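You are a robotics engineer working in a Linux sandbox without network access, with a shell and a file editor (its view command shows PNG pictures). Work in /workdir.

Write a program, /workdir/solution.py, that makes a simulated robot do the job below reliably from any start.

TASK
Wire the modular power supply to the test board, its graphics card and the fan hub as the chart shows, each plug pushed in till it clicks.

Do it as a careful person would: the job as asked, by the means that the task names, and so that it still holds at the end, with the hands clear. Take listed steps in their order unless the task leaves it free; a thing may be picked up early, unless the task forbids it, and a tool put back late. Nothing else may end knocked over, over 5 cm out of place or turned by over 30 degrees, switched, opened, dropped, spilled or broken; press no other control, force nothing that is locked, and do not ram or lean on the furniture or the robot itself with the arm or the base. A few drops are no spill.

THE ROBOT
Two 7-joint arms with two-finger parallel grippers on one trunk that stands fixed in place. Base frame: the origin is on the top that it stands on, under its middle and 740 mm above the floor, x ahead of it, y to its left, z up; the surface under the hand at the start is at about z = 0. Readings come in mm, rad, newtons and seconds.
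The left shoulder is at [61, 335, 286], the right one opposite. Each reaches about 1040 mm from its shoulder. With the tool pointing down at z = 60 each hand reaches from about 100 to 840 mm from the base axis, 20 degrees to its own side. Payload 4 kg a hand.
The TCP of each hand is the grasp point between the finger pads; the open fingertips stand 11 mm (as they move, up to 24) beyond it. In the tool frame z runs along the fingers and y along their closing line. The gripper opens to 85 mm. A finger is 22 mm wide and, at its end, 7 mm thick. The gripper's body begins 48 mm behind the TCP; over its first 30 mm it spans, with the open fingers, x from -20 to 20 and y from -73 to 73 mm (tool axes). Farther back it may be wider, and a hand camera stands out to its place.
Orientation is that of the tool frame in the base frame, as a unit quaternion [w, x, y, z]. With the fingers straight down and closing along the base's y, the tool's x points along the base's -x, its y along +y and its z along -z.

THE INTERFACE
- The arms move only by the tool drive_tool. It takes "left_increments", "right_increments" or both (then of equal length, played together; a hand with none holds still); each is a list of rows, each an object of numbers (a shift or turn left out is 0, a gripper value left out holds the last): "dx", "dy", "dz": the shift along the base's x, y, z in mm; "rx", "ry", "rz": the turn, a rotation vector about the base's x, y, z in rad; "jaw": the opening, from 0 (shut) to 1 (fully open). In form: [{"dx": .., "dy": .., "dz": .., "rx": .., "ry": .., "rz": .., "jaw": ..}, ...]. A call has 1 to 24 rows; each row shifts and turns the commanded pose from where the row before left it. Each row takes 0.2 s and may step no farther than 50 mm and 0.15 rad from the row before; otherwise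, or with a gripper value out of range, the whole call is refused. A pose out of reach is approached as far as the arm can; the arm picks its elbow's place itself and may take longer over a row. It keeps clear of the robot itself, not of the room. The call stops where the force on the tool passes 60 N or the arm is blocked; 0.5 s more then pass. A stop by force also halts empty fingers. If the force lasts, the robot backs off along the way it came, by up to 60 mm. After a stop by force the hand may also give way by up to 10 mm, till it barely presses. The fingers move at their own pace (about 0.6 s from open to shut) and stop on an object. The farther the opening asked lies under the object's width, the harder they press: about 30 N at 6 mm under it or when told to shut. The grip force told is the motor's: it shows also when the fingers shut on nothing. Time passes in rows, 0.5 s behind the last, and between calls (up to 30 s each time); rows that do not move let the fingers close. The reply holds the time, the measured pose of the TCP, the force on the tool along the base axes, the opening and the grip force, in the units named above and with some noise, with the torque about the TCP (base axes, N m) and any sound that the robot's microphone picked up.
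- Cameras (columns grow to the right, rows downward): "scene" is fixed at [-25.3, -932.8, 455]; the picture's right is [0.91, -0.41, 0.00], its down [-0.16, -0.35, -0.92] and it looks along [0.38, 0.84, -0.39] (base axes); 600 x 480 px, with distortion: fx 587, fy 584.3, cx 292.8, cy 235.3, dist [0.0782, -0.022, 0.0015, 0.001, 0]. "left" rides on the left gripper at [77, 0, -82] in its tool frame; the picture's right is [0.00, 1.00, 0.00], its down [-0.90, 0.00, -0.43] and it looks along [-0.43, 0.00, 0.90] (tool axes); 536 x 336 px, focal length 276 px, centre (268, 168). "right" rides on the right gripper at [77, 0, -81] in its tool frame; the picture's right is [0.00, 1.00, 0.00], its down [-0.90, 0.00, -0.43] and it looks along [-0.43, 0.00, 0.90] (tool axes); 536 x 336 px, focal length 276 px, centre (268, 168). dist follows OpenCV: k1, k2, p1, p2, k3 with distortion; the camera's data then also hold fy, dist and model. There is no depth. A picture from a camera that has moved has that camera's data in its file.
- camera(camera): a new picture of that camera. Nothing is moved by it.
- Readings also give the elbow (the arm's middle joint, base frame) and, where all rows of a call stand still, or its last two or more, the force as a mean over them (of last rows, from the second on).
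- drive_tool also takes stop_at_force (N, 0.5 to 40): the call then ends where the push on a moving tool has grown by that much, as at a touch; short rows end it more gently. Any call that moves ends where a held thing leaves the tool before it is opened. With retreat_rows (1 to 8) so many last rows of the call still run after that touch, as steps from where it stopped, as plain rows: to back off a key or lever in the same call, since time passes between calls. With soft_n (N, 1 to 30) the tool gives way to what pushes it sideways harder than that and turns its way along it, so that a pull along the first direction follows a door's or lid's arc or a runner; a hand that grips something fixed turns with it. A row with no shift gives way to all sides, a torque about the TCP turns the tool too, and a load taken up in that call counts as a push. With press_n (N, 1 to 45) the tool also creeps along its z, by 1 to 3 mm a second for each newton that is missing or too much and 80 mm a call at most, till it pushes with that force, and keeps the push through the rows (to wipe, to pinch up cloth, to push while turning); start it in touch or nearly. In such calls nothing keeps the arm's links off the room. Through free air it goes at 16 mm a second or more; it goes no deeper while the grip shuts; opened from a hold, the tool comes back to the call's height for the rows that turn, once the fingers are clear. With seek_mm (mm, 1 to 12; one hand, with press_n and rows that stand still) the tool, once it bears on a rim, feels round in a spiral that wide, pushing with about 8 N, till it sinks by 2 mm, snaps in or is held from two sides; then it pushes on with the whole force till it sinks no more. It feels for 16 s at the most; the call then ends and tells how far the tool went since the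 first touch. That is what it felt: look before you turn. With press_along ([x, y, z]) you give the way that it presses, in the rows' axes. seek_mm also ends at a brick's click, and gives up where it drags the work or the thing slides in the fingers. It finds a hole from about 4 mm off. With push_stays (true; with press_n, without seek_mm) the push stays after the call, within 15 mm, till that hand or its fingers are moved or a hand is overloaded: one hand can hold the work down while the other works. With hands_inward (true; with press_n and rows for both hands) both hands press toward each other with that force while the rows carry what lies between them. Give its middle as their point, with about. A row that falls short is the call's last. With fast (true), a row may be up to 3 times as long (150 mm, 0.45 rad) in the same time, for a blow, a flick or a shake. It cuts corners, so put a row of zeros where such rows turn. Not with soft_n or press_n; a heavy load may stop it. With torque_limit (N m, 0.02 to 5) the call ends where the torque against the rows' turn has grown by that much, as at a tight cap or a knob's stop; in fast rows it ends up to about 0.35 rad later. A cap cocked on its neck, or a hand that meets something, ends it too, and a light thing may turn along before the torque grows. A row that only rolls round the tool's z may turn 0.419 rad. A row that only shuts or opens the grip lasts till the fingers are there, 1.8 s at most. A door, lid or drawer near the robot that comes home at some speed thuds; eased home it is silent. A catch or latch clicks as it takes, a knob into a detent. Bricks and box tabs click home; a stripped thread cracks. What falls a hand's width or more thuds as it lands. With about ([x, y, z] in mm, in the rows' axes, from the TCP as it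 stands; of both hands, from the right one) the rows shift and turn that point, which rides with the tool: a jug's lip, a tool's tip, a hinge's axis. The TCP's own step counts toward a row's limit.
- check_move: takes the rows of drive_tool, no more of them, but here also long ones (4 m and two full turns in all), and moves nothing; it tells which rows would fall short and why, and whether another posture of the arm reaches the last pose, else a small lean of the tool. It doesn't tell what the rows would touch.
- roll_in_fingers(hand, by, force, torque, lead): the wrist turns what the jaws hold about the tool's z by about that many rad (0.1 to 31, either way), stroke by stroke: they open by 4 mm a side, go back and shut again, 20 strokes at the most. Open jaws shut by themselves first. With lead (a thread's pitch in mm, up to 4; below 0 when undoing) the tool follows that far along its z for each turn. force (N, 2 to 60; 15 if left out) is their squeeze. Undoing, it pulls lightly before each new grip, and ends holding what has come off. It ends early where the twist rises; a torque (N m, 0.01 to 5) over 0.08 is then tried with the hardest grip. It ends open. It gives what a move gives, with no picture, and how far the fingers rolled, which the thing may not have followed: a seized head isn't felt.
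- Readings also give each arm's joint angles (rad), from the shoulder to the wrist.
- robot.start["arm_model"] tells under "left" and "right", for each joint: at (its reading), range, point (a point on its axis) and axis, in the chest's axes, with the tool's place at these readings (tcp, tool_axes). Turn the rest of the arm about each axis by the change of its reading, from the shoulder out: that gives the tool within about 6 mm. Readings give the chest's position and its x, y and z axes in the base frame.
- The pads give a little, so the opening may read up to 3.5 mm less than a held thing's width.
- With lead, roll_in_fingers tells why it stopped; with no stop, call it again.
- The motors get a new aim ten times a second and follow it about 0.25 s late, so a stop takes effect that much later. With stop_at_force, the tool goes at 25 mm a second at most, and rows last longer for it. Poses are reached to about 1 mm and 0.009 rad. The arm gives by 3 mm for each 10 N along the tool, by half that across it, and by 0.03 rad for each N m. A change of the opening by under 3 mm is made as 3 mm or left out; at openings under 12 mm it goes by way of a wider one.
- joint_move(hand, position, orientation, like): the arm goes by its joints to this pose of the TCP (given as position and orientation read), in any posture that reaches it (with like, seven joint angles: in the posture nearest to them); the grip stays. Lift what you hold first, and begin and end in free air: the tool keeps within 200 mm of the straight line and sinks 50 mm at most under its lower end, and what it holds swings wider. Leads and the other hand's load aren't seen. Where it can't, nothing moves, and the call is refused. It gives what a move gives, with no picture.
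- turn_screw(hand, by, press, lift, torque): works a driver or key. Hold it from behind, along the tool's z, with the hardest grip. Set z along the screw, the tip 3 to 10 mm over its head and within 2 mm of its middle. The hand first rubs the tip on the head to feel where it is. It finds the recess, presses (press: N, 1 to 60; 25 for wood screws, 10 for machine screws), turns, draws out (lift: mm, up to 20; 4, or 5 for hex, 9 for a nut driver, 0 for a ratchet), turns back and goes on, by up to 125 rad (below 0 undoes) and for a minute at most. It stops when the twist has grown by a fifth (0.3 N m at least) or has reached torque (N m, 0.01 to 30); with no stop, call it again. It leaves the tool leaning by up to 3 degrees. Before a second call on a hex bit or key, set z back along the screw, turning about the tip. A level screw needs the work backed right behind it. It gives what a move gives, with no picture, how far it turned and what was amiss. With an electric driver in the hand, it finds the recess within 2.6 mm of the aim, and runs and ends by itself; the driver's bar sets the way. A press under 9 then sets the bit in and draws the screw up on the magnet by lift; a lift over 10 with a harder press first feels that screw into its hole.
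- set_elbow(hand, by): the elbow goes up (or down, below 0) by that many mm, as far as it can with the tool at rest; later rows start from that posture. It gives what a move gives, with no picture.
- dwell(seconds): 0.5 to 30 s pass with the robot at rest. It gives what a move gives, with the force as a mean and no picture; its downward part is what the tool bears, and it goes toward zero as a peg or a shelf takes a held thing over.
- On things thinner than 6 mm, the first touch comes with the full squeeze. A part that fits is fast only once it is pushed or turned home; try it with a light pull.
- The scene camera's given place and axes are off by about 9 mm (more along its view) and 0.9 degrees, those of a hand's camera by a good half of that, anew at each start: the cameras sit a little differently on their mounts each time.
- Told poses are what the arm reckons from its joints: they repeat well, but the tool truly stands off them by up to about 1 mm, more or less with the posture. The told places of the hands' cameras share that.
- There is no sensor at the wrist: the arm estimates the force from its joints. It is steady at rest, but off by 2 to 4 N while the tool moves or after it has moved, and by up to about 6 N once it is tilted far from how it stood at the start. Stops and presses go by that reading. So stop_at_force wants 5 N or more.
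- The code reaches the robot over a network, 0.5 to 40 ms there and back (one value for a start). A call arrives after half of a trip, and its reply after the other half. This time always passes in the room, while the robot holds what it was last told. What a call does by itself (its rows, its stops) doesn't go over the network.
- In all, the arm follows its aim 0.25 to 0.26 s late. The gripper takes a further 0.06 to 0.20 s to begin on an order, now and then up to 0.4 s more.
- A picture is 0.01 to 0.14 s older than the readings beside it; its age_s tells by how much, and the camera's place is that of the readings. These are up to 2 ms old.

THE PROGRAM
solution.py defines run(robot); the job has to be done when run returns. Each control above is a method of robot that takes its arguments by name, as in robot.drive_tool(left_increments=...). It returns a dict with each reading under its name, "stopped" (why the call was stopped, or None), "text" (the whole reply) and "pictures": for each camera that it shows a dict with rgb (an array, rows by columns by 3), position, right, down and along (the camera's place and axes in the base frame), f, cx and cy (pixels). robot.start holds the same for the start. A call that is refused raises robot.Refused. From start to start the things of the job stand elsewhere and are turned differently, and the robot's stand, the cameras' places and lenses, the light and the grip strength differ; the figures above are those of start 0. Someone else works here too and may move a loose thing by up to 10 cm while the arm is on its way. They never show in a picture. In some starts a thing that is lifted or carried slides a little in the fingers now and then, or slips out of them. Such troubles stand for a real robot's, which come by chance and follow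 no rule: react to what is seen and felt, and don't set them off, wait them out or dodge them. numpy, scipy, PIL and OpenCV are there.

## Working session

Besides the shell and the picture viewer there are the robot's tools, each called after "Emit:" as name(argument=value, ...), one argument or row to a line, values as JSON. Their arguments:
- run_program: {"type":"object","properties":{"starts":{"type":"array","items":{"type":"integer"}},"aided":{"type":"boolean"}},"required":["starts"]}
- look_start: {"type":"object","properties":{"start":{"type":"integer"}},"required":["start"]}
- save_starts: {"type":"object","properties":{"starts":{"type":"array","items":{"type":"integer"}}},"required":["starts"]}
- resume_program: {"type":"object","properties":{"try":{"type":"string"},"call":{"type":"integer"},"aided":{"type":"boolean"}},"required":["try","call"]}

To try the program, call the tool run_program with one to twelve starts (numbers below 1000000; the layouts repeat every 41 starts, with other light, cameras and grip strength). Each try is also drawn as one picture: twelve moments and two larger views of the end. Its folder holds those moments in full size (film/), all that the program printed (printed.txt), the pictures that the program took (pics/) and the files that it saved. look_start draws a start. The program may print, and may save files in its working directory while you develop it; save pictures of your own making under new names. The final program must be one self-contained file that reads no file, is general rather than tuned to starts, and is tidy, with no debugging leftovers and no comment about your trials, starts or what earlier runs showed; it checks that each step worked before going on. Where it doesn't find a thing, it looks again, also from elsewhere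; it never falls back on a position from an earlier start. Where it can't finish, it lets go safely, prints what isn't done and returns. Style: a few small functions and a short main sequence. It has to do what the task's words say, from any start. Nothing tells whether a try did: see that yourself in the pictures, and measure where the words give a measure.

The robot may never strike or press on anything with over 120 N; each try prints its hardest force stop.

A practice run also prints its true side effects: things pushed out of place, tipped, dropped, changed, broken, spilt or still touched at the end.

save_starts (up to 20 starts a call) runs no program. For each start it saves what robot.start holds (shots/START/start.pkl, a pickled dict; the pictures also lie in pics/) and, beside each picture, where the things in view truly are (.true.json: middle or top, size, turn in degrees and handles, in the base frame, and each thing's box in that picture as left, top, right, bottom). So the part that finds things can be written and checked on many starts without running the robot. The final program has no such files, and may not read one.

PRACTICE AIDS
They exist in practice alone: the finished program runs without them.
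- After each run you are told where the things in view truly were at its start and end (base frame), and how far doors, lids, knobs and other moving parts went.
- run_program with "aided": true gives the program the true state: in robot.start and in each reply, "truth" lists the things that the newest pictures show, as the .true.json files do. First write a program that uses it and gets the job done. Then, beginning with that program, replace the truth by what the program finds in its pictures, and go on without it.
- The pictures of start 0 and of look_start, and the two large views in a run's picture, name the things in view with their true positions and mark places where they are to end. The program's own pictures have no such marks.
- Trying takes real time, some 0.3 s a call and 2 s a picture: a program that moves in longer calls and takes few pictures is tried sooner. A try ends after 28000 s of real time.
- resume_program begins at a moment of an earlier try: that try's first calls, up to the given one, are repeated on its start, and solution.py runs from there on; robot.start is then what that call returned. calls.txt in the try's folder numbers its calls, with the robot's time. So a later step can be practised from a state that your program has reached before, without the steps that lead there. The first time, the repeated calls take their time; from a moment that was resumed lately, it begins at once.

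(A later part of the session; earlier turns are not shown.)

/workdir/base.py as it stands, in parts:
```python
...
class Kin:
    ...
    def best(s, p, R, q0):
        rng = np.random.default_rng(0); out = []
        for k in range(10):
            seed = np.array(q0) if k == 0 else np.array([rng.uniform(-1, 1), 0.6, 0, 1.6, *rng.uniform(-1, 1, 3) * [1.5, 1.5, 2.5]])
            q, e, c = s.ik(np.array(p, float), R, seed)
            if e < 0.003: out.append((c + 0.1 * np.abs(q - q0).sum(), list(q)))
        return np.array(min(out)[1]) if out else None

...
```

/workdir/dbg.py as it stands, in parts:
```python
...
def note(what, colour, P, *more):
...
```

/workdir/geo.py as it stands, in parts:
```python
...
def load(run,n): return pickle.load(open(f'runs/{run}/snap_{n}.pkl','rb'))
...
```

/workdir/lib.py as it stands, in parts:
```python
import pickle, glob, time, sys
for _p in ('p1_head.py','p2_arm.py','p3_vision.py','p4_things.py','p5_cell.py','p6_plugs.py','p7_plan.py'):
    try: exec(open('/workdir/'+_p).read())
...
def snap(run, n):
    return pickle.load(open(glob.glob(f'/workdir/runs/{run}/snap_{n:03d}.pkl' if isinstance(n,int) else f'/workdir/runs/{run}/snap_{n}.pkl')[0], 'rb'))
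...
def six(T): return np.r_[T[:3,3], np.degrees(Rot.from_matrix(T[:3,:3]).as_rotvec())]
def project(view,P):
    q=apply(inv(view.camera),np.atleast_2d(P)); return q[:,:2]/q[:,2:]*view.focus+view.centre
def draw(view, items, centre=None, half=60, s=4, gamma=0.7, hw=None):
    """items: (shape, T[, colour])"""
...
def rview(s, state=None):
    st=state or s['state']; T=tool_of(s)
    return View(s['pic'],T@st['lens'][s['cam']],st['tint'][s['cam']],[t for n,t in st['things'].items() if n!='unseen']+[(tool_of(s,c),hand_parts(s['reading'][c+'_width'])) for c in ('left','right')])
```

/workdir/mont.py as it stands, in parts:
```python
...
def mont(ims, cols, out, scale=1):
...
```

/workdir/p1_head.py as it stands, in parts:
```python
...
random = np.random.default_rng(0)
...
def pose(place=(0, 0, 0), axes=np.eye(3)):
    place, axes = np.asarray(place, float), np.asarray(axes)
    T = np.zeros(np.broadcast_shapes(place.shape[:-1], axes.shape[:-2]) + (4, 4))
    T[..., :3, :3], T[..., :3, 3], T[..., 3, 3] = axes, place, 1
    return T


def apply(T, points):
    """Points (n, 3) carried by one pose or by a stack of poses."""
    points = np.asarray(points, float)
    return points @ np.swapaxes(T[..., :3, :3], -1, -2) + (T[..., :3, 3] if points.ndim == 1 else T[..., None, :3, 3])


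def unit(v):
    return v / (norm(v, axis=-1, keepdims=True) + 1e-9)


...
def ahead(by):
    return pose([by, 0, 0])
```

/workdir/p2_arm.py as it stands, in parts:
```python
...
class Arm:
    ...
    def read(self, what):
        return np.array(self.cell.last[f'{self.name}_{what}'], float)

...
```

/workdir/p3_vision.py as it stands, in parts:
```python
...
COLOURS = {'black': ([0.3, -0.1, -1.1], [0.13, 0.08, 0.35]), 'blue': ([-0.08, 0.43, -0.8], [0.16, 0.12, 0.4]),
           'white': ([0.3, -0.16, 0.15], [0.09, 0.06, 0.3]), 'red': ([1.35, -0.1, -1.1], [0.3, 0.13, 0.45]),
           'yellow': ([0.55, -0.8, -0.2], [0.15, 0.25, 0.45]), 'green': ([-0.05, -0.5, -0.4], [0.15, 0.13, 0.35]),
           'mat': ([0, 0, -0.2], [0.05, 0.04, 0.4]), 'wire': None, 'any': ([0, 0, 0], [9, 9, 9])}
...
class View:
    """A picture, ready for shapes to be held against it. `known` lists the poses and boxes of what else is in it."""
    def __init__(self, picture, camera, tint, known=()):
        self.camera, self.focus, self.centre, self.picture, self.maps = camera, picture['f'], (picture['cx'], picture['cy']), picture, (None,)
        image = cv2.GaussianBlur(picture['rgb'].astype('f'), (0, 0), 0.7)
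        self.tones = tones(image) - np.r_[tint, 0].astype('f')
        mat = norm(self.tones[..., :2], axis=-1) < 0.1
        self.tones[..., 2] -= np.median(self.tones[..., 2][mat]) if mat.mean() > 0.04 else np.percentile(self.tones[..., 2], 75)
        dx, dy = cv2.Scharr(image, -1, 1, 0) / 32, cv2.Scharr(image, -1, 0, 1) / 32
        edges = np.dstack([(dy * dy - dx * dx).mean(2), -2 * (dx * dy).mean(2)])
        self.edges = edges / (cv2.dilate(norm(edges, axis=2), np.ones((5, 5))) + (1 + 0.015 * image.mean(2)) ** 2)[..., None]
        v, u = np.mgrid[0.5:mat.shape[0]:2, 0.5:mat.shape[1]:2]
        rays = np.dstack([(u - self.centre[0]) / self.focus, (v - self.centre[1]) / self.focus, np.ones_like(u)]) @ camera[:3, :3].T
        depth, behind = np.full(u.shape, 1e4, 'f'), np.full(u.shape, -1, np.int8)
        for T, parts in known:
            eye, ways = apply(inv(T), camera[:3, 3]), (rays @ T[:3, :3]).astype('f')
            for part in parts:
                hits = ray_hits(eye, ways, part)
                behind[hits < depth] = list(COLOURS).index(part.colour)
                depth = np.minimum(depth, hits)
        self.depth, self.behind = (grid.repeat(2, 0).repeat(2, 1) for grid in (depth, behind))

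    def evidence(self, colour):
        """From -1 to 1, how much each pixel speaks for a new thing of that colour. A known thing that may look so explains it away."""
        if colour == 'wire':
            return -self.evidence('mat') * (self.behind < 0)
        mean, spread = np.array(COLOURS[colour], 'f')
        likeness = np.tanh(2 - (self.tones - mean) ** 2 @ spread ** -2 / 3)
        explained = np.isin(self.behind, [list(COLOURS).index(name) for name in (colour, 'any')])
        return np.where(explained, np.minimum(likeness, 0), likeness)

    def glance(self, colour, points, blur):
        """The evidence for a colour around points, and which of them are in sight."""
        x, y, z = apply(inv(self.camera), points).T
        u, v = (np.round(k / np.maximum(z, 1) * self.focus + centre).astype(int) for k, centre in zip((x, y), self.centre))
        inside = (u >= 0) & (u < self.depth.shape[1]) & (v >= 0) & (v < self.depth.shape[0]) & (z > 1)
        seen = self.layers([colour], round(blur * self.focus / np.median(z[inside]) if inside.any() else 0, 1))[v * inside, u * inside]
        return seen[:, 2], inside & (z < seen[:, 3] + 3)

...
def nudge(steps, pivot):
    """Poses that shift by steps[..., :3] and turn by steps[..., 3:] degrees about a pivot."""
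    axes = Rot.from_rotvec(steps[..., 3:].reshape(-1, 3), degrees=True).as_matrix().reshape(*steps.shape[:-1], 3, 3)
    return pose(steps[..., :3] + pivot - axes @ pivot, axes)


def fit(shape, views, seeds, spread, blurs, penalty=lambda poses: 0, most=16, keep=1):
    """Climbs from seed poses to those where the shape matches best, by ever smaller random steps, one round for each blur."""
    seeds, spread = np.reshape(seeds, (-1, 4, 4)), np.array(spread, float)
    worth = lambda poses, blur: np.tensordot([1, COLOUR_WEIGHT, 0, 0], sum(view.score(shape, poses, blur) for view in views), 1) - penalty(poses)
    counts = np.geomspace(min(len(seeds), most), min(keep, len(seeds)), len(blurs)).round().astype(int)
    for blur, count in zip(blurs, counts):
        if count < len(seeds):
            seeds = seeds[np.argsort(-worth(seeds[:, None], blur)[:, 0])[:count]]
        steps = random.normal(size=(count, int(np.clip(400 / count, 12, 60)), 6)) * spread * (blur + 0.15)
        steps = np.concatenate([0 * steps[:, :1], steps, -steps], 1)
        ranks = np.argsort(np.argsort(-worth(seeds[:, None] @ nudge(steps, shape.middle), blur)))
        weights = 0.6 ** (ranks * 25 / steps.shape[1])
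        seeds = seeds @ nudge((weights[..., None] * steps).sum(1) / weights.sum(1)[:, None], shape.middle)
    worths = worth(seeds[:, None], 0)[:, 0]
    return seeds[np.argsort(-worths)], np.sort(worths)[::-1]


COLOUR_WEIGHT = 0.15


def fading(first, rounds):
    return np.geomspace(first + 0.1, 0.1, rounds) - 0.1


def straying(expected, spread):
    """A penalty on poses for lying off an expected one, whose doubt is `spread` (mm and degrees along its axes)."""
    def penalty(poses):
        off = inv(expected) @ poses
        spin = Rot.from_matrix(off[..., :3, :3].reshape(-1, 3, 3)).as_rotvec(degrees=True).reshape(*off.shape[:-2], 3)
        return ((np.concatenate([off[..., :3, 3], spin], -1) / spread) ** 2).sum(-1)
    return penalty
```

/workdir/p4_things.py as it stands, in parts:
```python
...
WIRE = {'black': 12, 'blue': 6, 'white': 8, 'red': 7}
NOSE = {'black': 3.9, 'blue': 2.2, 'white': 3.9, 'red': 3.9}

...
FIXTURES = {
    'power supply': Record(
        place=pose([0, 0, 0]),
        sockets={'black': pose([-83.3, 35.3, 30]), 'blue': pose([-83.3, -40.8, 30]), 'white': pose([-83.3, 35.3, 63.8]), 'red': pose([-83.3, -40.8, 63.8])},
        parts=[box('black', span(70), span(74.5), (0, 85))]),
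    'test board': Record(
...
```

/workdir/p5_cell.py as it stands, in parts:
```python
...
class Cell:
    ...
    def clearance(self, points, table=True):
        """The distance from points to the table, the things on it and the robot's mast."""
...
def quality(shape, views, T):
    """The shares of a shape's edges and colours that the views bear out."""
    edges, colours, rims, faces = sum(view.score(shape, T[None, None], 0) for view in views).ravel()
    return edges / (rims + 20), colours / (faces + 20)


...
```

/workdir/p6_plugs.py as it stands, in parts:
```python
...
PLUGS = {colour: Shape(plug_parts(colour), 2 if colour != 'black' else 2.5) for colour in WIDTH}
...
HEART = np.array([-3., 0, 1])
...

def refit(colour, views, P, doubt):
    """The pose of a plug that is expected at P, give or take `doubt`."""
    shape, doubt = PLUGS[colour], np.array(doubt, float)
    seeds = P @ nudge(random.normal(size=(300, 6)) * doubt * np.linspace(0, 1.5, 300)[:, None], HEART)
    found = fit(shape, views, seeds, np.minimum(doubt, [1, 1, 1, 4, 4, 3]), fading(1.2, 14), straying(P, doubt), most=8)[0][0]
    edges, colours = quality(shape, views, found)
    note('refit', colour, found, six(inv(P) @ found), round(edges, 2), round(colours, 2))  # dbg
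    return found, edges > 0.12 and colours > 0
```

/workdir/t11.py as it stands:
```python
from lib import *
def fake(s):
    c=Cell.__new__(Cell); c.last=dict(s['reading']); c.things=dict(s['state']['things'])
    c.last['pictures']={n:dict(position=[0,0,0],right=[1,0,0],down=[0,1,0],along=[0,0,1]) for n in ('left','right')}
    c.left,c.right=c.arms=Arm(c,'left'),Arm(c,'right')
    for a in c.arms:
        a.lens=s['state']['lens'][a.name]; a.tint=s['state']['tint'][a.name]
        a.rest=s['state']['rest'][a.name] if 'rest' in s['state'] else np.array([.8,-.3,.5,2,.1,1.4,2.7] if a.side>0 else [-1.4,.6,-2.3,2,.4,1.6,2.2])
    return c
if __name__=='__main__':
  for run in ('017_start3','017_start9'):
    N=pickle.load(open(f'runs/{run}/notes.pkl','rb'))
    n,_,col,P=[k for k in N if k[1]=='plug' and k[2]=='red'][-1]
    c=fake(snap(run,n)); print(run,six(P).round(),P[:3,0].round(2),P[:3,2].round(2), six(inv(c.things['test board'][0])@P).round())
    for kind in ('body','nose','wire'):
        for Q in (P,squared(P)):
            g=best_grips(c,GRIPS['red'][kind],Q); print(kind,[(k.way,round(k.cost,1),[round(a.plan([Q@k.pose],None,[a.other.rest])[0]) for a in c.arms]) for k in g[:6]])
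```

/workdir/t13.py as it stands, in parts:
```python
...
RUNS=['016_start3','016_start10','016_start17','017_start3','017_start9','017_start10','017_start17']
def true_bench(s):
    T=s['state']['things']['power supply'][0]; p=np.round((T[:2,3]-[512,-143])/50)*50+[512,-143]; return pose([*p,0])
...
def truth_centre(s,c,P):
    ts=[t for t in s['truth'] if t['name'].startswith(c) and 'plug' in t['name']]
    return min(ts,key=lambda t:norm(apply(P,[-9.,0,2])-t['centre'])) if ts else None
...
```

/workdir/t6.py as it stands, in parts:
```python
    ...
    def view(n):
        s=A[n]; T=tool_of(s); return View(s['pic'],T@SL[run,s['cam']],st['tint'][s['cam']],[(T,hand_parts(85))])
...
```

View /workdir/v/a.png

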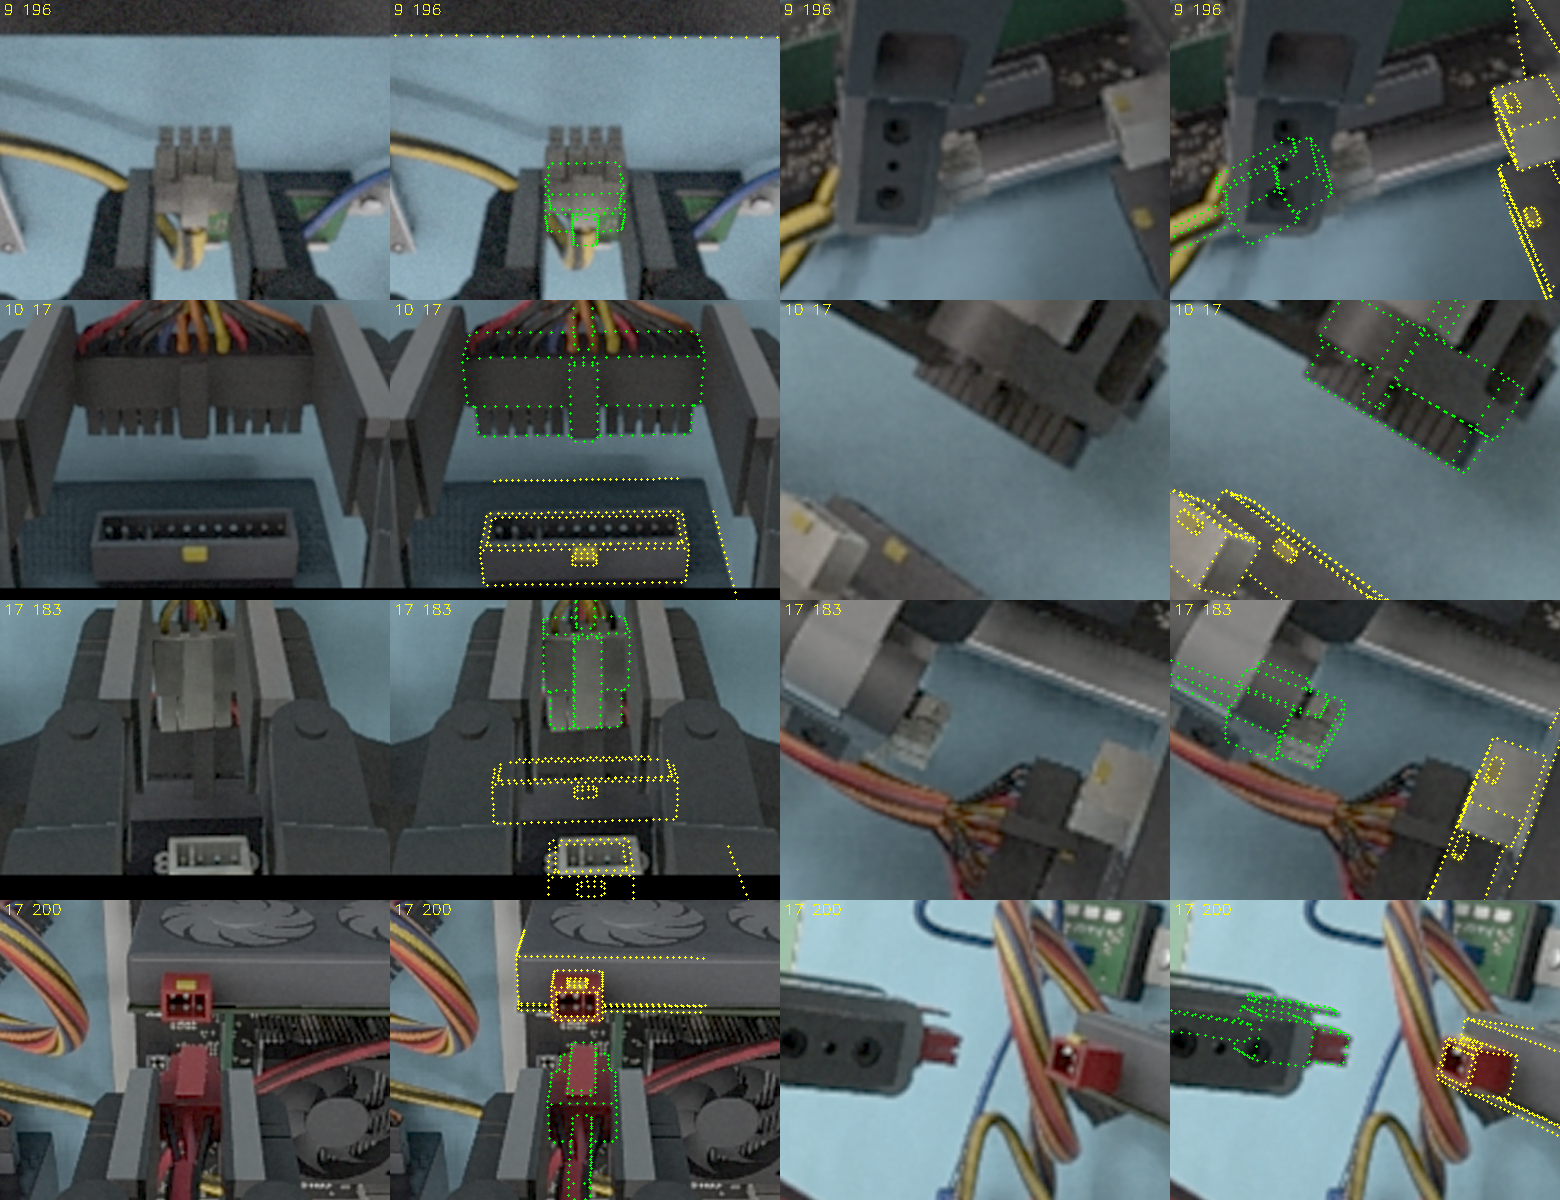

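```bash
cd /workdir && grep -c "'pop" runs/01[67]*/log.txt | tr '\n' ' '; python - <<'E'
s=open('p3_vision.py').read()
s=s.replace("'white': ([0.3, -0.16, 0.15], [0.09, 0.06, 0.3])","'white': ([0.3, -0.16, 0.0], [0.09, 0.06, 0.33])")
s=s.replace("""        self.camera, self.focus, self.centre, self.picture, self.maps = camera, picture['f'], (picture['cx'], picture['cy']), picture, (None,)
""","""        self.picture, self.camera, self.tint, self.maps = picture, camera, tint, (None,)
        self.focus, self.centre = picture['f'], (picture['cx'], picture['cy'])
""")
a=s.index("    def evidence"); b=s.index("    def glance")
s=s[:a]+'''    def among(self, known, correction=pose()):
        return View(self.picture, correction @ self.camera, self.tint, known)

    def likeness(self, colour):
        mean, spread = np.array(COLOURS[colour], 'f')
        return np.tanh(2 - (self.tones - mean) ** 2 @ spread ** -2 / 3)

    def evidence(self, colour):
        """From -1 to 1, how much each pixel speaks for a new thing of that colour. A known thing that may look so explains it away."""
        if colour == 'wire':
            return -self.likeness('mat') * (self.behind < 0)
        if isinstance(colour, tuple):
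            return np.max([self.likeness(strand) for strand in colour], 0)
        explained = np.isin(self.behind, [list(COLOURS).index(name) for name in (colour, 'any')])
        return np.minimum(self.likeness(colour), 1 - explained).astype('f')

'''+s[b:]
s=s.replace("\n\nCOLOUR_WEIGHT = 0.15\n","").replace("[1, COLOUR_WEIGHT, 0, 0]","[1, 0.15, 0, 0]")
open('p3_vision.py','w').write(s)
s=open('p4_things.py').read()
s=s.replace("NOSE = {","STRANDS = {'black': ('red', 'yellow'), 'blue': ('blue',), 'white': ('yellow',), 'red': ('red',)}\nNOSE = {")
open('p4_things.py','w').write(s)
s=open('p6_plugs.py').read()
a=s.index("def refit")
s=s[:a]+'''def refit(colour, views, P, doubt):
    """The pose of a plug that is expected at P, give or take `doubt`."""
    shape, doubt = PLUGS[colour], np.array(doubt, float)
    seeds = P @ nudge(random.normal(size=(1000, 6)) * doubt * np.linspace(0, 2, 1000)[:, None], HEART)
    found = fit(shape, views, seeds, np.minimum(doubt, [1, 1, 1, 4, 4, 3]), fading(max(1.2, doubt[2] / 4), 16), straying(P, doubt), most=12)[0][0]
    note('refit', colour, found, six(inv(P) @ found), np.round(quality(shape, views, found), 2))  # dbg
    return found


def trace(cell, colour, views, P):
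    """Points 10 mm apart along a lead, from the back of its plug on."""
    bends, n = np.zeros((9, 3)), 800
    for spread in (0.15, 0.12, 0.08, 0.06, 0.04, 0.03):
        tried = bends + random.normal(size=(n, 9, 3)) * spread * random.random((n, 1, 1))
        points = apply(P, [-13., 0, 0]) + 10 * np.cumsum(unit(np.cumsum(tried, 1) - P[:3, 0]), 1)
        evidence, seen = np.array([view.glance(STRANDS[colour], points.reshape(-1, 3), 15 * spread + 1) for view in views]).transpose(1, 0, 2)
        worth = ((evidence + 0.6) * seen).sum(0).reshape(n, 9) - 10 * (tried ** 2).sum(2) + 0.3 * np.minimum(cell.clearance(points) - 2, 0)
        bends = tried[(best := np.argsort(-worth.sum(1)))[:15]].mean(0)
    return points[best[0]]
'''
open('p6_plugs.py','w').write(s)
E
echo "def note(*a): pass" >> lib.py
cat > t19.py <<'E'
from t13 import *
from t11 import fake
ims=[]; seen=[]
for run in RUNS[3:]:
    N=pickle.load(open(f'runs/{run}/notes.pkl','rb'))
    for n,what,c,P in N:
        if what!='plug': continue
        s=snap(run,n); t=truth_centre(s,c,P)
        if t is None or norm(apply(P,[-9.,0,2])-t['centre'])>3 or any(norm(P[:3,3]-q)<5 for q in seen): continue
        if abs(P[2,2])>0.93: continue
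        seen.append(P[:3,3]); vs=[rview(snap(run,j)) for j in (n-1,n)]
        t0=time.time(); L=trace(fake(s),c,vs,P); L2=trace(fake(s),c,vs,P); print(run,n,c,round(time.time()-t0,1),norm(L-L2,axis=1)[[2,4,6]].round(1),L[[2,4,6],2].round())
        for v in vs:
            cc=project(v,L[3])[0]; im=draw(v,[],L[3],75,1.3,0.6)
            for p in project(v,L): cv2.circle(im,tuple(int(k) for k in (p-cc+75)*1.3),2,(0,255,0),-1)
            ims.append(im)
mont(ims[:48],8,'v/a.png')
E
python t19.py
```

```text
runs/016_start10/log.txt:0 runs/016_start17/log.txt:0 runs/016_start3/log.txt:0 runs/017_start10/log.txt:1 runs/017_start17/log.txt:0 runs/017_start3/log.txt:1 runs/017_start9/log.txt:0 017_start3 78 blue 0.2 [0.2 1.1 1.4] [6. 5. 4.]
017_start3 106 white 0.2 [0.6 1.1 1.1] [17. 19. 22.]
017_start3 114 white 0.2 [1.3 3.8 7.2] [14. 13. 11.]
017_start3 122 white 0.2 [0.8 0.7 0.9] [15. 13. 10.]
017_start3 160 red 0.2 [0.7 1.  0.8] [28. 37. 47.]
017_start9 79 black 0.2 [0.8 1.6 3.6] [20. 16. 12.]
017_start9 164 blue 0.2 [1.7 3.8 7.8] [23. 28. 31.]
017_start9 203 white 0.2 [1.7 2.  0.4] [10.  7.  3.]
017_start9 231 red 0.2 [0.3 0.7 0.7] [42. 54. 65.]
017_start10 69 blue 0.2 [0.9 0.7 0.9] [31. 28. 22.]
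017_start10 188 white 0.2 [0.2 0.1 0.9] [14. 14. 10.]
017_start10 198 white 0.2 [1.2 0.5 3.6] [21. 25. 28.]
017_start10 260 red 0.2 [0.4 0.1 0.7] [35. 47. 57.]
017_start10 268 red 0.2 [0.8 0.7 1. ] [24. 32. 41.]
017_start10 276 red 0.2 [0.2 0.1 0.2] [26. 35. 43.]
017_start17 138 blue 0.2 [1.6 2.5 2.2] [ 74.  92. 110.]
017_start17 179 white 0.2 [0.4 0.3 0.3] [16. 20. 23.]
017_start17 213 red 0.2 [0.2 0.4 0.4] [30. 37. 44.]
```

View /workdir/v/a.png

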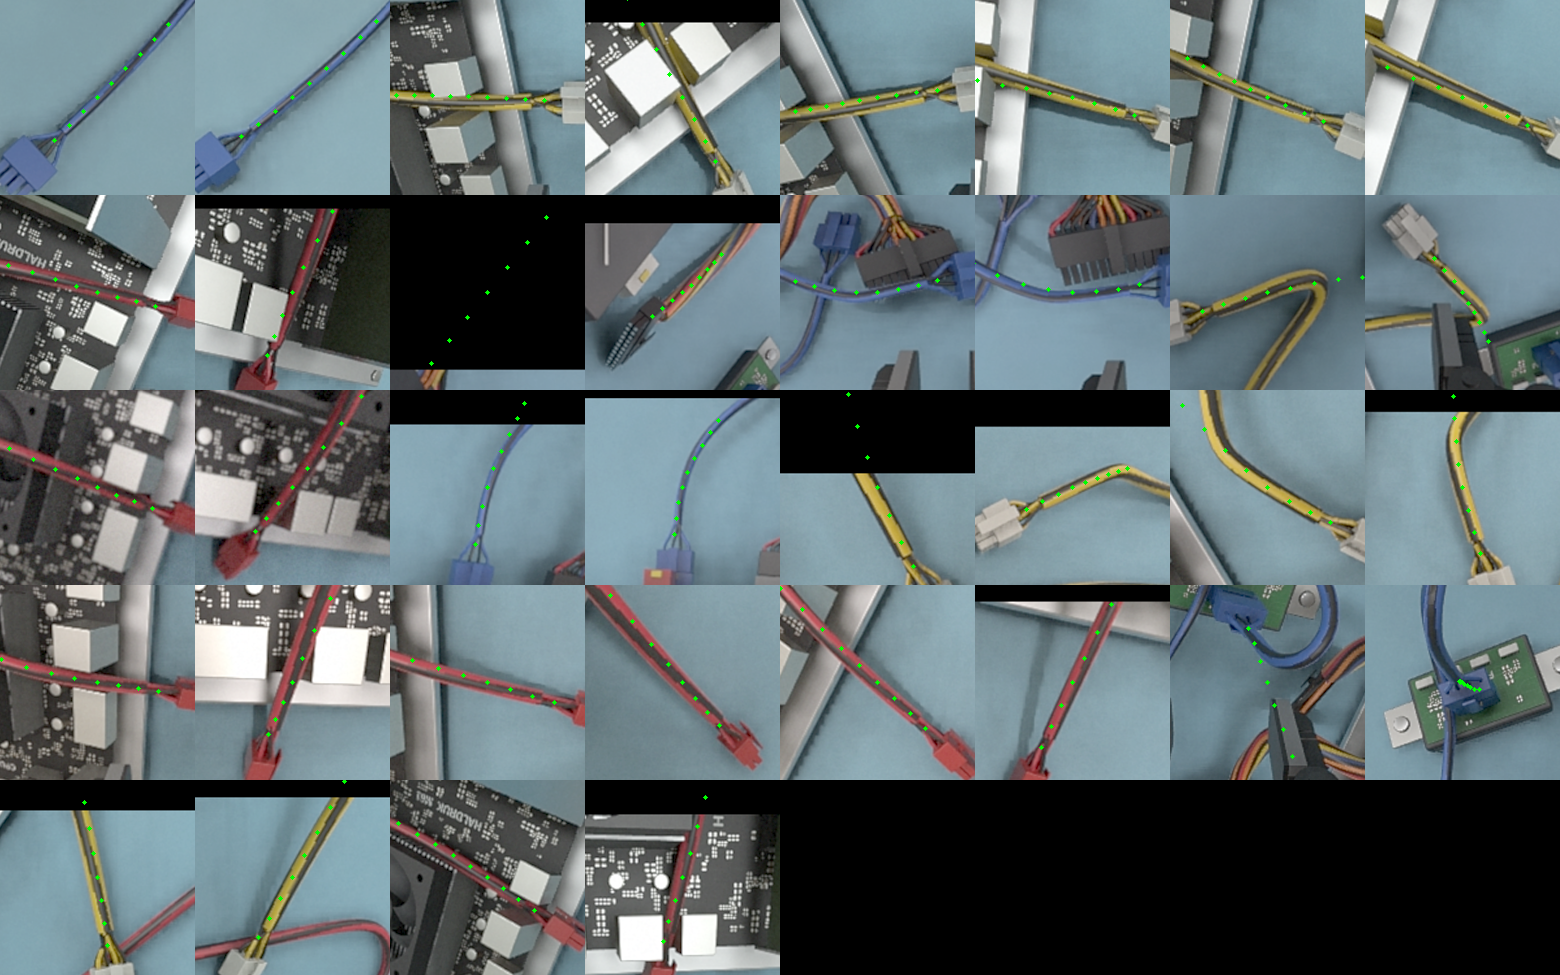

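```bash
cd /workdir && grep -h -B3 "'pop" runs/017*/log.txt | sed -E "s/, 'press_along': \[[^]]*\]//" | cut -c1-220; cat > t20.py <<'E'
from t13 import *
# seated test on the views of measure_fixture
for run in RUNS[3:]:
    L=open(f'runs/{run}/log.txt').read().split('\n'); last=None; job=None; out=[]
    for l in L:
        if ' snap ' in l and l.startswith('    #'): last=int(l.split()[2])
        if l.startswith(' JOB'): job=l.split()
        if l.startswith(' fixture'):
            f=' '.join(job[2:4]); 
            try: st=snap(run,last+1)['state']
            except Exception: continue
            for c in FIXTURES[f].sockets:
                if c!=job[1] and f!='power supply': continue
                S=st['things'][f][0]@FIXTURES[f].sockets[c]; ss=[snap(run,j) for j in (last-1,last)]
                ts=[t for s in ss for t in s['truth'] if t['name'].startswith(c) and 'plug' in t['name'] and norm(apply(S,[-12.,0,2])-t['centre'])<14]
                if c!=job[1] and not ts: continue
                st2=dict(st,things={k:v for k,v in st['things'].items() if k!=(f,c)})
                vs=[rview(s,st2) for s in ss]
                P=refit(c,vs,S@ahead(-3),[4,1,1,2,4,2]); q=quality(PLUGS[c],vs,P)
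                out.append(f"{c[:3]}{f[0]} {'IN %.0f'%(apply(inv(S),ts[0]['centre'])[0]+9) if ts else '--'} {(inv(S)@P)[0,3]:.0f} {q[0]:.2f} {q[1]:.2f}")
    print(run,' | '.join(sorted(out)),flush=True)
E
python t20.py
```

```text
    #1537 snap 296 right
    #1538 jm r 2611.1 [405.9, 11.4, 116.9] e 113.0 q [0.5, 0.6, -0.5, 2.0, 1.1, 0.6, 2.9] dq 0.32 F [-2.9, -7.4, 5.5] w 25.1 stopped (right hand): the arm was blocked; the commanded pose is now the measured one {'stops s
    #1539 jm r 2612.7 [409.9, 14.3, 110.7] e 99.2 q [0.6, 0.6, -0.5, 2.0, 1.0, 0.6, 3.1] dq 0.66 F [-13.0, -9.9, 12.3] w 25.1 stopped (right hand): the force on the tool passed its limit at 67 N (the readings are from af
    #1540 jm r 2614.8 [463.3, -15.5, 172.4] e 0.7 q [0.6, 0.5, -0.4, 1.7, 0.8, 0.9, 2.6] dq 0.01 F [-0.9, 1.8, 1.3] w 24.8  {'heard': 'pop', 'stops so far': '3, the hardest at 70 N'}
--
  refit red [369.7  84.7 130.4] [95 66  6] [-0.3 -0.1  0.4 -0.4  0.8 -0.4] 0.31 0.48 | truth-est [-0.9  0.1  1.7] yaw 89.0 tilt 22 z [121.0, 161.0]
    #802 dr r 1344.0 [369.8, 70.6, 156.0] F [1.6, 2.6, 0.1] T [-0.38, 0.15, 0.02] w 34.6 0.3 {'stop_at_force': 8}  
    #803 dr r 1345.1 [370.0, 70.5, 155.8] F [2.9, 2.4, 0.0] T [-0.35, 0.11, -0.08] w 14.8 36.8   
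    #804 dr l 1346.2 [369.1, 109.8, 127.4] F [0.7, 0.9, -0.3] T [-0.29, 0.11, -0.32] w 27.0 0.1   {'heard': 'pop'}
017_start3 blap -- 13 0.28 -0.16 | blap -- 13 0.30 -0.15 | blap -- 13 0.30 -0.16 | blap -- 14 0.30 -0.16 | blat -- 15 0.34 -0.13 | blat -- 2 0.30 -0.13 | bluf -- 15 0.30 -0.69 | blup -- 13 0.14 -0.23 | blup IN -0 -1 0.26 0.17 | blup IN -0 -2 0.22 0.25 | blup IN -1 -1 0.18 0.44 | blup IN -1 -1 0.24 0.46 | blup IN -1 -2 0.24 0.43 | blup IN -1 -2 0.25 0.50 | blup IN 1 -1 0.27 0.38 | redp -- 1 0.11 -0.46 | redp -- 13 0.15 -0.21 | redp -- 13 0.19 -0.25 | redp -- 14 0.17 -0.21 | redt -- 13 0.25 -0.16 | whip -- 13 0.12 -0.34 | whip -- 13 0.14 -0.35 | whip -- 13 0.17 -0.16 | whip IN -1 -1 0.27 0.16 | whip IN -1 -1 0.28 0.10 | whip IN -1 -1 0.29 0.18 | whip IN -2 -2 0.29 0.28 | whit -- 4 0.17 -0.32
017_start9 blap -- 10 0.23 -0.23 | blap -- 13 0.15 -0.27 | blap -- 13 0.31 -0.12 | blap -- 13 0.31 -0.12 | blat -- 15 0.32 -0.16 | blat -- 15 0.36 -0.18 | blat -- 15 0.40 -0.14 | blat -- 16 0.37 -0.14 | bluf -- 14 0.28 -0.50 | blup -- 0 0.16 -0.52 | blup -- 11 0.12 -0.27 | blup -- 13 0.10 -0.30 | blup -- 14 0.12 -0.24 | redp -- 14 0.15 -0.25 | redp -- 14 0.15 -0.39 | redp -- 14 0.16 -0.23 | redp -- 14 0.16 -0.39 | redt -- 14 0.29 -0.16 | whip -- 11 0.18 -0.12 | whip -- 13 0.16 -0.31 | whip IN -0 -1 0.32 0.67 | whip IN -1 1 0.26 0.29 | whip IN -2 -1 0.30 0.33 | whip IN -2 -1 0.31 0.68 | whit -- 6 0.23 0.02
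017_start10 blap -- 14 0.28 -0.12 | blap IN -0 -0 0.20 0.32 | blap IN -0 -2 0.22 0.65 | blap IN -0 0 0.22 0.48 | blap IN -1 -0 0.18 -0.10 | blap IN -2 -1 0.15 0.03 | blap IN -2 -1 0.27 0.09 | blat -- 1 0.27 -0.18 | blat -- 15 0.36 -0.18 | bluf -- 11 0.24 -0.61 | bluf IN -5 -5 0.28 0.17 | bluf IN -5 -5 0.28 0.25 | bluf IN -5 -6 0.29 0.22 | blup -- 13 0.10 -0.30 | blup IN -0 -0 0.32 0.62 | blup IN -1 -1 0.26 0.49 | blup IN 0 -1 0.21 0.23 | blup IN 1 -0 0.29 0.33 | blup IN 1 -1 0.29 0.38 | redp -- 1 0.11 -0.64 | redp -- 13 0.15 -0.19 | redp -- 15 0.16 -0.21 | redp IN -2 -2 0.34 0.70 | redt -- 13 0.26 -0.14 | whip -- 13 0.17 0.01 | whip IN -0 -0 0.31 0.29 | whip IN -1 -1 0.28 0.28 | whip IN 1 -1 0.30 0.51 | whip IN 1 -1 0.34 0.62 | whit -- 10 0.25 -0.13 | whit -- 5 0.22 -0.12 | whit -- 6 0.26 -0.13 | whit IN -5 -6 0.23 0.03
017_start17 blap -- 13 0.18 -0.29 | blap IN -1 -0 0.22 0.55 | blap IN -1 1 0.25 0.11 | blap IN -1 1 0.26 0.17 | blat -- 15 0.34 -0.22 | blat -- 2 0.30 -0.22 | bluf -- -2 0.13 -0.67 | bluf IN -5 -5 0.28 0.10 | bluf IN -6 -6 0.16 -0.17 | bluf IN -6 -6 0.29 0.09 | blup -- 13 0.11 -0.37 | blup IN -1 -1 0.27 0.44 | blup IN -1 -2 0.30 0.49 | redp -- 14 0.17 -0.35 | redt -- 13 0.23 0.09 | whip -- 13 0.18 -0.12 | whip IN -1 -1 0.32 0.60 | whit -- 13 0.31 -0.11
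```

```bash
cd /workdir && python - <<'E'
from t13 import *
for n in (139,141,143,145,147,153,160):
    s=snap('017_start3',n); print(n,s['reading']['t'],[(t['name'][:5],t['centre'],t['tilt']) for t in s['truth'] if 'plug' in t['name']])
E
sed -i 's/P=refit(c,vs,S@ahead(-3),\[4,1,1,2,4,2\]); q=quality(PLUGS\[c\],vs,P)/[v.behind.fill(-1) for v in vs]; P=fit(PLUGS[c],vs,[S@ahead(x) for x in np.arange(-8,1,.5)],[1,.7,.7,1,2,1],fading(.6,8),lambda p:straying(S@ahead(-3),[3,.7,.7,1.5,3,1.5])(p)+10*np.maximum((inv(S)@p)[...,0,3]-.5,0)**2,most=4)[0][0]; q=quality(PLUGS[c],vs,P); pts=apply(P,[(x,y,z) for x in range(-44,-28,2) for y in (-2,0,2) for z in (0,)]); q=(*q,np.mean([np.where(k[1],k[0],0).mean() for k in [v.glance(STRANDS[c],pts,1.5) for v in vs]]))/; s/{q\[1\]:.2f}"/{q[1]:.2f} {q[2]:.1f}"/' t20.py; python t20.py
```

```text
139 1297.3 [('black', [389.0, 3.0, 26.0], 77), ('black', [351.0, 46.0, 49.0], 16), ('white', [369.0, -57.0, 65.0], 91), ('white', [413.0, 167.0, 42.0], 1), ('red s', [312.0, 450.0, 7.0], 90), ('red s', [319.0, 400.0, 7.0], 90), ('blue ', [229.0, -93.0, 36.0], 1), ('blue ', [369.0, -133.0, 31.0], 91)]
141 1322.2 [('black', [389.0, 3.0, 26.0], 77), ('black', [351.0, 46.0, 49.0], 16), ('white', [369.0, -57.0, 65.0], 91), ('white', [413.0, 167.0, 42.0], 1), ('red s', [312.0, 450.0, 7.0], 90), ('red s', [319.0, 399.0, 32.0], 90), ('blue ', [229.0, -93.0, 36.0], 1), ('blue ', [369.0, -133.0, 31.0], 91)]
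143 1339.2 [('black', [389.0, 3.0, 26.0], 77), ('black', [351.0, 46.0, 49.0], 16), ('white', [369.0, -57.0, 65.0], 91), ('white', [413.0, 167.0, 42.0], 1), ('red s', [278.0, 239.0, 13.0], 70), ('red s', [369.0, 84.0, 140.0], 22), ('blue ', [229.0, -93.0, 36.0], 1), ('blue ', [369.0, -133.0, 31.0], 91)]
145 1341.3 [('black', [390.0, 3.0, 26.0], 77), ('black', [351.0, 46.0, 49.0], 16), ('white', [369.0, -57.0, 65.0], 91), ('white', [413.0, 167.0, 42.0], 1), ('red s', [278.0, 239.0, 13.0], 70), ('red s', [370.0, 84.0, 141.0], 22), ('blue ', [229.0, -93.0, 36.0], 1), ('blue ', [369.0, -133.0, 31.0], 91)]
147 1382.7 [('black', [390.0, 3.0, 26.0], 81), ('black', [353.0, 46.0, 51.0], 23), ('white', [369.0, -57.0, 65.0], 91), ('white', [413.0, 167.0, 42.0], 1), ('red s', [276.0, 231.0, 13.0], 66), ('red s', [248.0, 60.0, 172.0], 2), ('blue ', [229.0, -93.0, 36.0], 1), ('blue ', [369.0, -133.0, 31.0], 91)]
153 1449.3 [('black', [390.0, 3.0, 26.0], 81), ('black', [353.0, 46.0, 51.0], 23), ('white', [369.0, -57.0, 65.0], 91), ('white', [413.0, 167.0, 42.0], 1), ('red s', [274.0, 231.0, 13.0], 66), ('red s', [250.0, 62.0, 126.0], 3), ('blue ', [229.0, -93.0, 36.0], 1), ('blue ', [369.0, -133.0, 31.0], 91)]
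160 1508.3 [('black', [390.0, 3.0, 26.0], 81), ('black', [353.0, 46.0, 51.0], 23), ('white', [369.0, -57.0, 65.0], 91), ('white', [413.0, 167.0, 42.0], 1), ('red s', [274.0, 231.0, 13.0], 66), ('red s', [250.0, 62.0, 126.0], 3), ('blue ', [229.0, -93.0, 36.0], 1), ('blue ', [369.0, -133.0, 31.0], 91)]
017_start3 blap -- 0 0.15 0.02 -1.0 | blap -- 1 0.10 0.12 -1.0 | blap -- 1 0.13 0.08 -1.0 | blap -- 1 0.17 0.19 -1.0 | blat -- 1 0.11 0.49 -0.9 | blat -- 1 0.12 0.46 -0.9 | bluf -- -1 0.12 -0.59 -0.9 | blup -- 1 0.05 -0.28 -1.0 | blup IN -0 -0 0.25 0.22 -0.1 | blup IN -0 -2 0.22 0.50 0.1 | blup IN -1 -1 0.18 0.56 0.0 | blup IN -1 -1 0.24 0.71 0.0 | blup IN -1 -2 0.24 0.68 -0.1 | blup IN -1 -2 0.25 0.72 -0.1 | blup IN 1 -1 0.25 0.44 -0.0 | redp -- 0 0.10 -0.12 -1.0 | redp -- 1 0.04 -0.09 -1.0 | redp -- 1 0.07 0.07 -1.0 | redp -- 1 0.09 0.05 -1.0 | redt -- 0 0.12 0.09 -1.0 | whip -- 0 0.04 -0.45 -1.0 | whip -- 0 0.08 -0.43 -1.0 | whip -- 1 0.06 0.19 -1.0 | whip IN -1 -1 0.27 0.66 -0.2 | whip IN -1 -1 0.27 0.69 -0.5 | whip IN -1 -1 0.27 0.70 -0.1 | whip IN -2 -2 0.29 0.71 0.1 | whit -- -3 0.14 0.12 -0.9
017_start9 blap -- -0 0.13 -0.49 -1.0 | blap -- -1 0.16 -0.30 -1.0 | blap -- -2 0.18 -0.01 -1.0 | blap -- 1 0.15 0.22 -1.0 | blat -- 1 0.13 0.33 -0.8 | blat -- 1 0.13 0.37 -0.9 | blat -- 1 0.14 0.39 -0.8 | blat -- 1 0.15 0.44 -0.8 | bluf -- 1 0.12 -0.29 -0.9 | blup -- -1 0.13 -0.50 -1.0 | blup -- 0 0.04 -0.35 -1.0 | blup -- 1 0.02 -0.23 -1.0 | blup -- 1 0.05 -0.35 -1.0 | redp -- 0 0.06 -0.65 -1.0 | redp -- 1 0.02 -0.36 -1.0 | redp -- 1 0.04 -0.65 -1.0 | redp -- 1 0.09 -0.30 -1.0 | redt -- 1 0.15 0.16 -1.0 | whip -- -0 0.09 -0.49 -1.0 | whip -- 1 0.09 0.28 -1.0 | whip IN -0 -1 0.32 0.82 0.2 | whip IN -1 -0 0.24 0.74 0.3 | whip IN -2 -1 0.28 0.89 0.3 | whip IN -2 -1 0.30 0.77 0.2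 | whit -- 1 0.16 0.64 -0.9
017_start10 blap -- -2 0.12 0.08 -1.0 | blap IN -0 -0 0.17 0.54 -0.2 | blap IN -0 -0 0.26 0.77 0.4 | blap IN -0 0 0.20 0.75 -0.1 | blap IN -1 -1 0.16 0.16 -0.1 | blap IN -2 -2 0.14 0.36 -0.1 | blap IN -2 -2 0.22 0.55 -0.1 | blat -- 1 0.13 0.36 -0.8 | blat -- 1 0.14 0.35 -0.9 | bluf -- 1 0.15 -0.53 -0.8 | bluf IN -5 -5 0.28 0.69 0.1 | bluf IN -5 -5 0.28 0.72 0.4 | bluf IN -5 -6 0.29 0.72 0.3 | blup -- 1 0.01 -0.38 -1.0 | blup IN -0 -1 0.27 0.77 0.0 | blup IN -1 -1 0.25 0.71 -0.0 | blup IN 0 -1 0.21 0.34 0.1 | blup IN 1 -1 0.27 0.43 0.2 | blup IN 1 0 0.27 0.39 -0.3 | redp -- -0 0.07 -0.25 -1.0 | redp -- 0 0.06 -0.14 -1.0 | redp -- 1 0.11 -0.48 -1.0 | redp IN -2 -2 0.30 0.74 -0.3 | redt -- 1 0.12 0.20 -0.9 | whip -- -0 0.10 0.09 -0.7 | whip IN -0 -1 0.26 0.71 0.2 | whip IN -1 -1 0.28 0.76 0.0 | whip IN 1 -1 0.30 0.91 0.3 | whip IN 1 -1 0.33 0.93 0.5 | whit -- -1 0.17 0.53 -0.9 | whit -- 0 0.17 0.50 -0.9 | whit -- 1 0.14 0.48 -0.9 | whit IN -5 -0 0.23 0.49 0.5
017_start17 blap -- 0 0.11 -0.43 -1.0 | blap IN -1 -2 0.20 0.55 0.1 | blap IN -1 -3 0.19 0.70 0.1 | blap IN -1 0 0.20 0.76 0.2 | blat -- -10 0.17 0.13 -0.9 | blat -- -10 0.22 0.16 -0.9 | bluf -- -5 0.09 -0.52 -1.0 | bluf IN -5 -1 0.21 0.56 0.1 | bluf IN -6 -1 0.25 0.54 0.2 | bluf IN -6 -6 0.16 0.20 -0.3 | blup -- 1 -0.00 -0.51 -1.0 | blup IN -1 -1 0.27 0.50 0.0 | blup IN -1 -1 0.30 0.76 0.0 | redp -- 1 0.06 -0.65 -1.0 | redt -- -0 0.13 0.01 -1.0 | whip -- -1 0.08 0.10 -0.9 | whip IN -1 -1 0.32 0.92 0.3 | whit -- -0 0.16 0.55 -0.9
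```

```bash
cd /workdir && python - <<'E'
from t13 import *
for run in RUNS[3:]:
    prev={}
    for n in range(400):
        try: s=snap(run,n)
        except Exception: break
        for k,(S,_) in s['state']['things'].items():
            if isinstance(k,tuple):
                t=truth_centre(s,k[1],S)
                if t and norm(apply(S,[-9.,0,2])-t['centre'])<25:
                    v=(*t['centre'],t['tilt'])
                    if k not in prev or np.abs(np.subtract(v,prev[k])).max()>2:
                        if k in prev: print(run,k,n,s['reading']['t'],prev[k],'->',v)
                        prev[k]=v
E
sed -i 's/\[v.behind.fill(-1) for v in vs\]; //' t20.py; python t20.py | tr '|' '\n' | grep IN | tr '\n' '|'
```

```text
017_start3 ('test board', 'black') 71 657.4 (347.0, 46.0, 42.0, 5) -> (347.0, 43.0, 42.0, 5)
017_start3 ('test board', 'black') 72 665.9 (347.0, 43.0, 42.0, 5) -> (345.0, 46.0, 45.0, 8)
017_start3 ('test board', 'black') 130 1219.9 (345.0, 46.0, 45.0, 8) -> (347.0, 43.0, 44.0, 6)
017_start3 ('test board', 'black') 131 1227.5 (347.0, 43.0, 44.0, 6) -> (351.0, 46.0, 49.0, 16)
017_start3 ('test board', 'black') 146 1369.8 (351.0, 46.0, 49.0, 16) -> (353.0, 46.0, 51.0, 23)
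017_start10 ('power supply', 'black') 35 356.3 (419.0, -107.0, 32.0, 90) -> (418.0, -107.0, 33.0, 86)
017_start10 ('power supply', 'black') 281 2472.6 (418.0, -107.0, 33.0, 86) -> (418.0, -107.0, 32.0, 89)
017_start10 ('power supply', 'black') 296 2608.3 (418.0, -107.0, 32.0, 89) -> (418.0, -107.0, 30.0, 95)
017_start10 ('test board', 'red') 296 2608.3 (300.0, 12.0, 126.0, 3) -> (298.0, 11.0, 127.0, 7)
017_start10 ('power supply', 'black') 297 2618.1 (418.0, -107.0, 30.0, 95) -> (418.0, -107.0, 33.0, 85)
017_start10 ('power supply', 'white') 303 2673.5 (419.0, -107.0, 66.0, 89) -> (418.0, -108.0, 65.0, 92)
017_start10 ('power supply', 'white') 308 2718.1 (418.0, -108.0, 65.0, 92) -> (418.0, -108.0, 64.0, 95)
017_start17 ('power supply', 'black') 34 334.4 (419.0, -107.0, 31.0, 92) -> (419.0, -107.0, 33.0, 85)
017_start17 ('power supply', 'black') 37 436.0 (419.0, -107.0, 33.0, 85) -> (418.0, -106.0, 31.0, 93)
017_start17 ('power supply', 'black') 121 1098.3 (418.0, -106.0, 31.0, 93) -> (418.0, -106.0, 32.0, 88)
017_start17 ('power supply', 'black') 135 1195.2 (418.0, -106.0, 32.0, 88) -> (418.0, -106.0, 31.0, 91)
017_start17 ('power supply', 'black') 136 1200.0 (418.0, -106.0, 31.0, 91) -> (418.0, -107.0, 30.0, 95)
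 blup IN -0 -0 0.26 0.16 -0.1 | blup IN -0 -2 0.22 0.25 0.1 | blup IN -1 -1 0.19 0.43 0.0 | blup IN -1 -1 0.24 0.47 0.0 | blup IN -1 -2 0.24 0.44 -0.0 | blup IN -1 -2 0.25 0.51 -0.1 | blup IN 1 -1 0.26 0.38 -0.0 | whip IN -1 -1 0.26 0.21 -0.1 | whip IN -1 -1 0.27 0.10 -0.2 | whip IN -1 -1 0.27 0.16 -0.5 | whip IN -2 -2 0.29 0.27 0.1 | whip IN -0 -1 0.33 0.70 0.3 | whip IN -1 -0 0.24 0.28 0.3 | whip IN -2 -1 0.28 0.67 0.3 | whip IN -2 -1 0.30 0.33 0.2 | blap IN -0 -0 0.18 0.29 -0.2 | blap IN -0 -0 0.20 0.48 -0.1 | blap IN -0 -0 0.26 0.60 0.4 | blap IN -1 -1 0.17 -0.10 -0.1 | blap IN -2 -2 0.15 0.01 -0.1 | blap IN -2 -2 0.23 0.08 -0.2 | bluf IN -5 -5 0.28 0.18 0.1 | bluf IN -5 -6 0.28 0.24 0.4 | bluf IN -5 -6 0.29 0.22 0.3 | blup IN -0 -1 0.32 0.62 0.0 | blup IN -1 -1 0.25 0.51 -0.0 | blup IN 0 -1 0.21 0.23 0.1 | blup IN 1 -1 0.28 0.37 0.2 | blup IN 1 0 0.28 0.34 -0.3 | redp IN -2 -2 0.30 0.62 -0.3 | whip IN -0 -0 0.31 0.29 0.3 | whip IN -1 -2 0.28 0.28 0.1 | whip IN 1 -1 0.30 0.51 0.3 | whip IN 1 -1 0.34 0.62 0.5 | whit IN -5 -1 0.23 -0.09 0.5| blap IN -1 -0 0.22 0.56 0.2 | blap IN -1 -2 0.20 0.06 0.1 | blap IN -1 -3 0.21 0.15 0.1 | bluf IN -5 -1 0.21 0.08 0.1 | bluf IN -6 -1 0.25 0.06 0.2 | bluf IN -6 -6 0.16 -0.17 -0.3 | blup IN -1 -1 0.27 0.44 0.0 | blup IN -1 -2 0.30 0.50 0.0 | whip IN -1 -1 0.32 0.61 0.3 |
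```

```bash
cd /workdir && python - <<'E'
from t13 import *
for run,ns in (('017_start10',(39,61,170,240)),('016_start3',(33,41))):
    for n in ns:
        s=snap(run,n); B=true_bench(s)
        for t in s['truth']:
            if 'lead' in t['name'] and t['top_z']>30: print(run,n,t['name'][:9],t['top_z'],(np.array(t['corners'])-B[:3,3]).astype(int).tolist())
ims=[]
for run,ns in (('017_start10',(38,39,50,51,222,223)),('016_start3',(31,32,33))):
    for n in ns:
        im=(255*(snap(run,n)['pic']['rgb']/255.)**0.75).astype(np.uint8); im=cv2.resize(im,None,fx=.85,fy=.85,interpolation=cv2.INTER_AREA); cv2.putText(im,f'{run} {n}',(3,14),0,.5,(255,255,0),1); ims.append(im)
mont(ims,3,'v/a.png')
E
```

```text
017_start10 39 twenty-fo 122.0 [[-114, 37, 34], [-122, 164, 114], [-145, 167, 80], [-164, 48, 55]]
017_start10 61 twenty-fo 122.0 [[-114, 37, 34], [-122, 164, 114], [-145, 167, 80], [-165, 48, 55]]
017_start10 61 four-pin  111.0 [[-114, -40, 31], [-244, 46, 50], [-248, 33, 92], [-114, -40, 31]]
017_start10 170 twenty-fo 122.0 [[-114, 37, 34], [-122, 164, 114], [-145, 167, 80], [-165, 48, 55]]
017_start10 170 four-pin  99.0 [[-114, -40, 31], [-249, 41, 34], [-253, 30, 64], [-114, -40, 31]]
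017_start10 240 twenty-fo 122.0 [[-114, 37, 33], [-123, 163, 115], [-144, 167, 80], [-165, 49, 53]]
017_start10 240 eight-pin 109.0 [[-44, 279, 100], [-63, 273, 109], [-156, 48, 65], [-114, 36, 65]]
017_start10 240 four-pin  99.0 [[-114, -40, 31], [-249, 41, 34], [-253, 30, 64], [-114, -40, 31]]
016_start3 33 twenty-fo 121.0 [[-114, 36, 34], [-133, 165, 115], [-154, 174, 80], [-154, 50, 40]]
016_start3 41 twenty-fo 121.0 [[-114, 36, 34], [-133, 165, 115], [-154, 174, 80], [-154, 50, 40]]
016_start3 41 four-pin  39.0 [[-160, -40, 33], [-213, -51, 29], [-271, -117, 17], [-175, -214, 7]]
```

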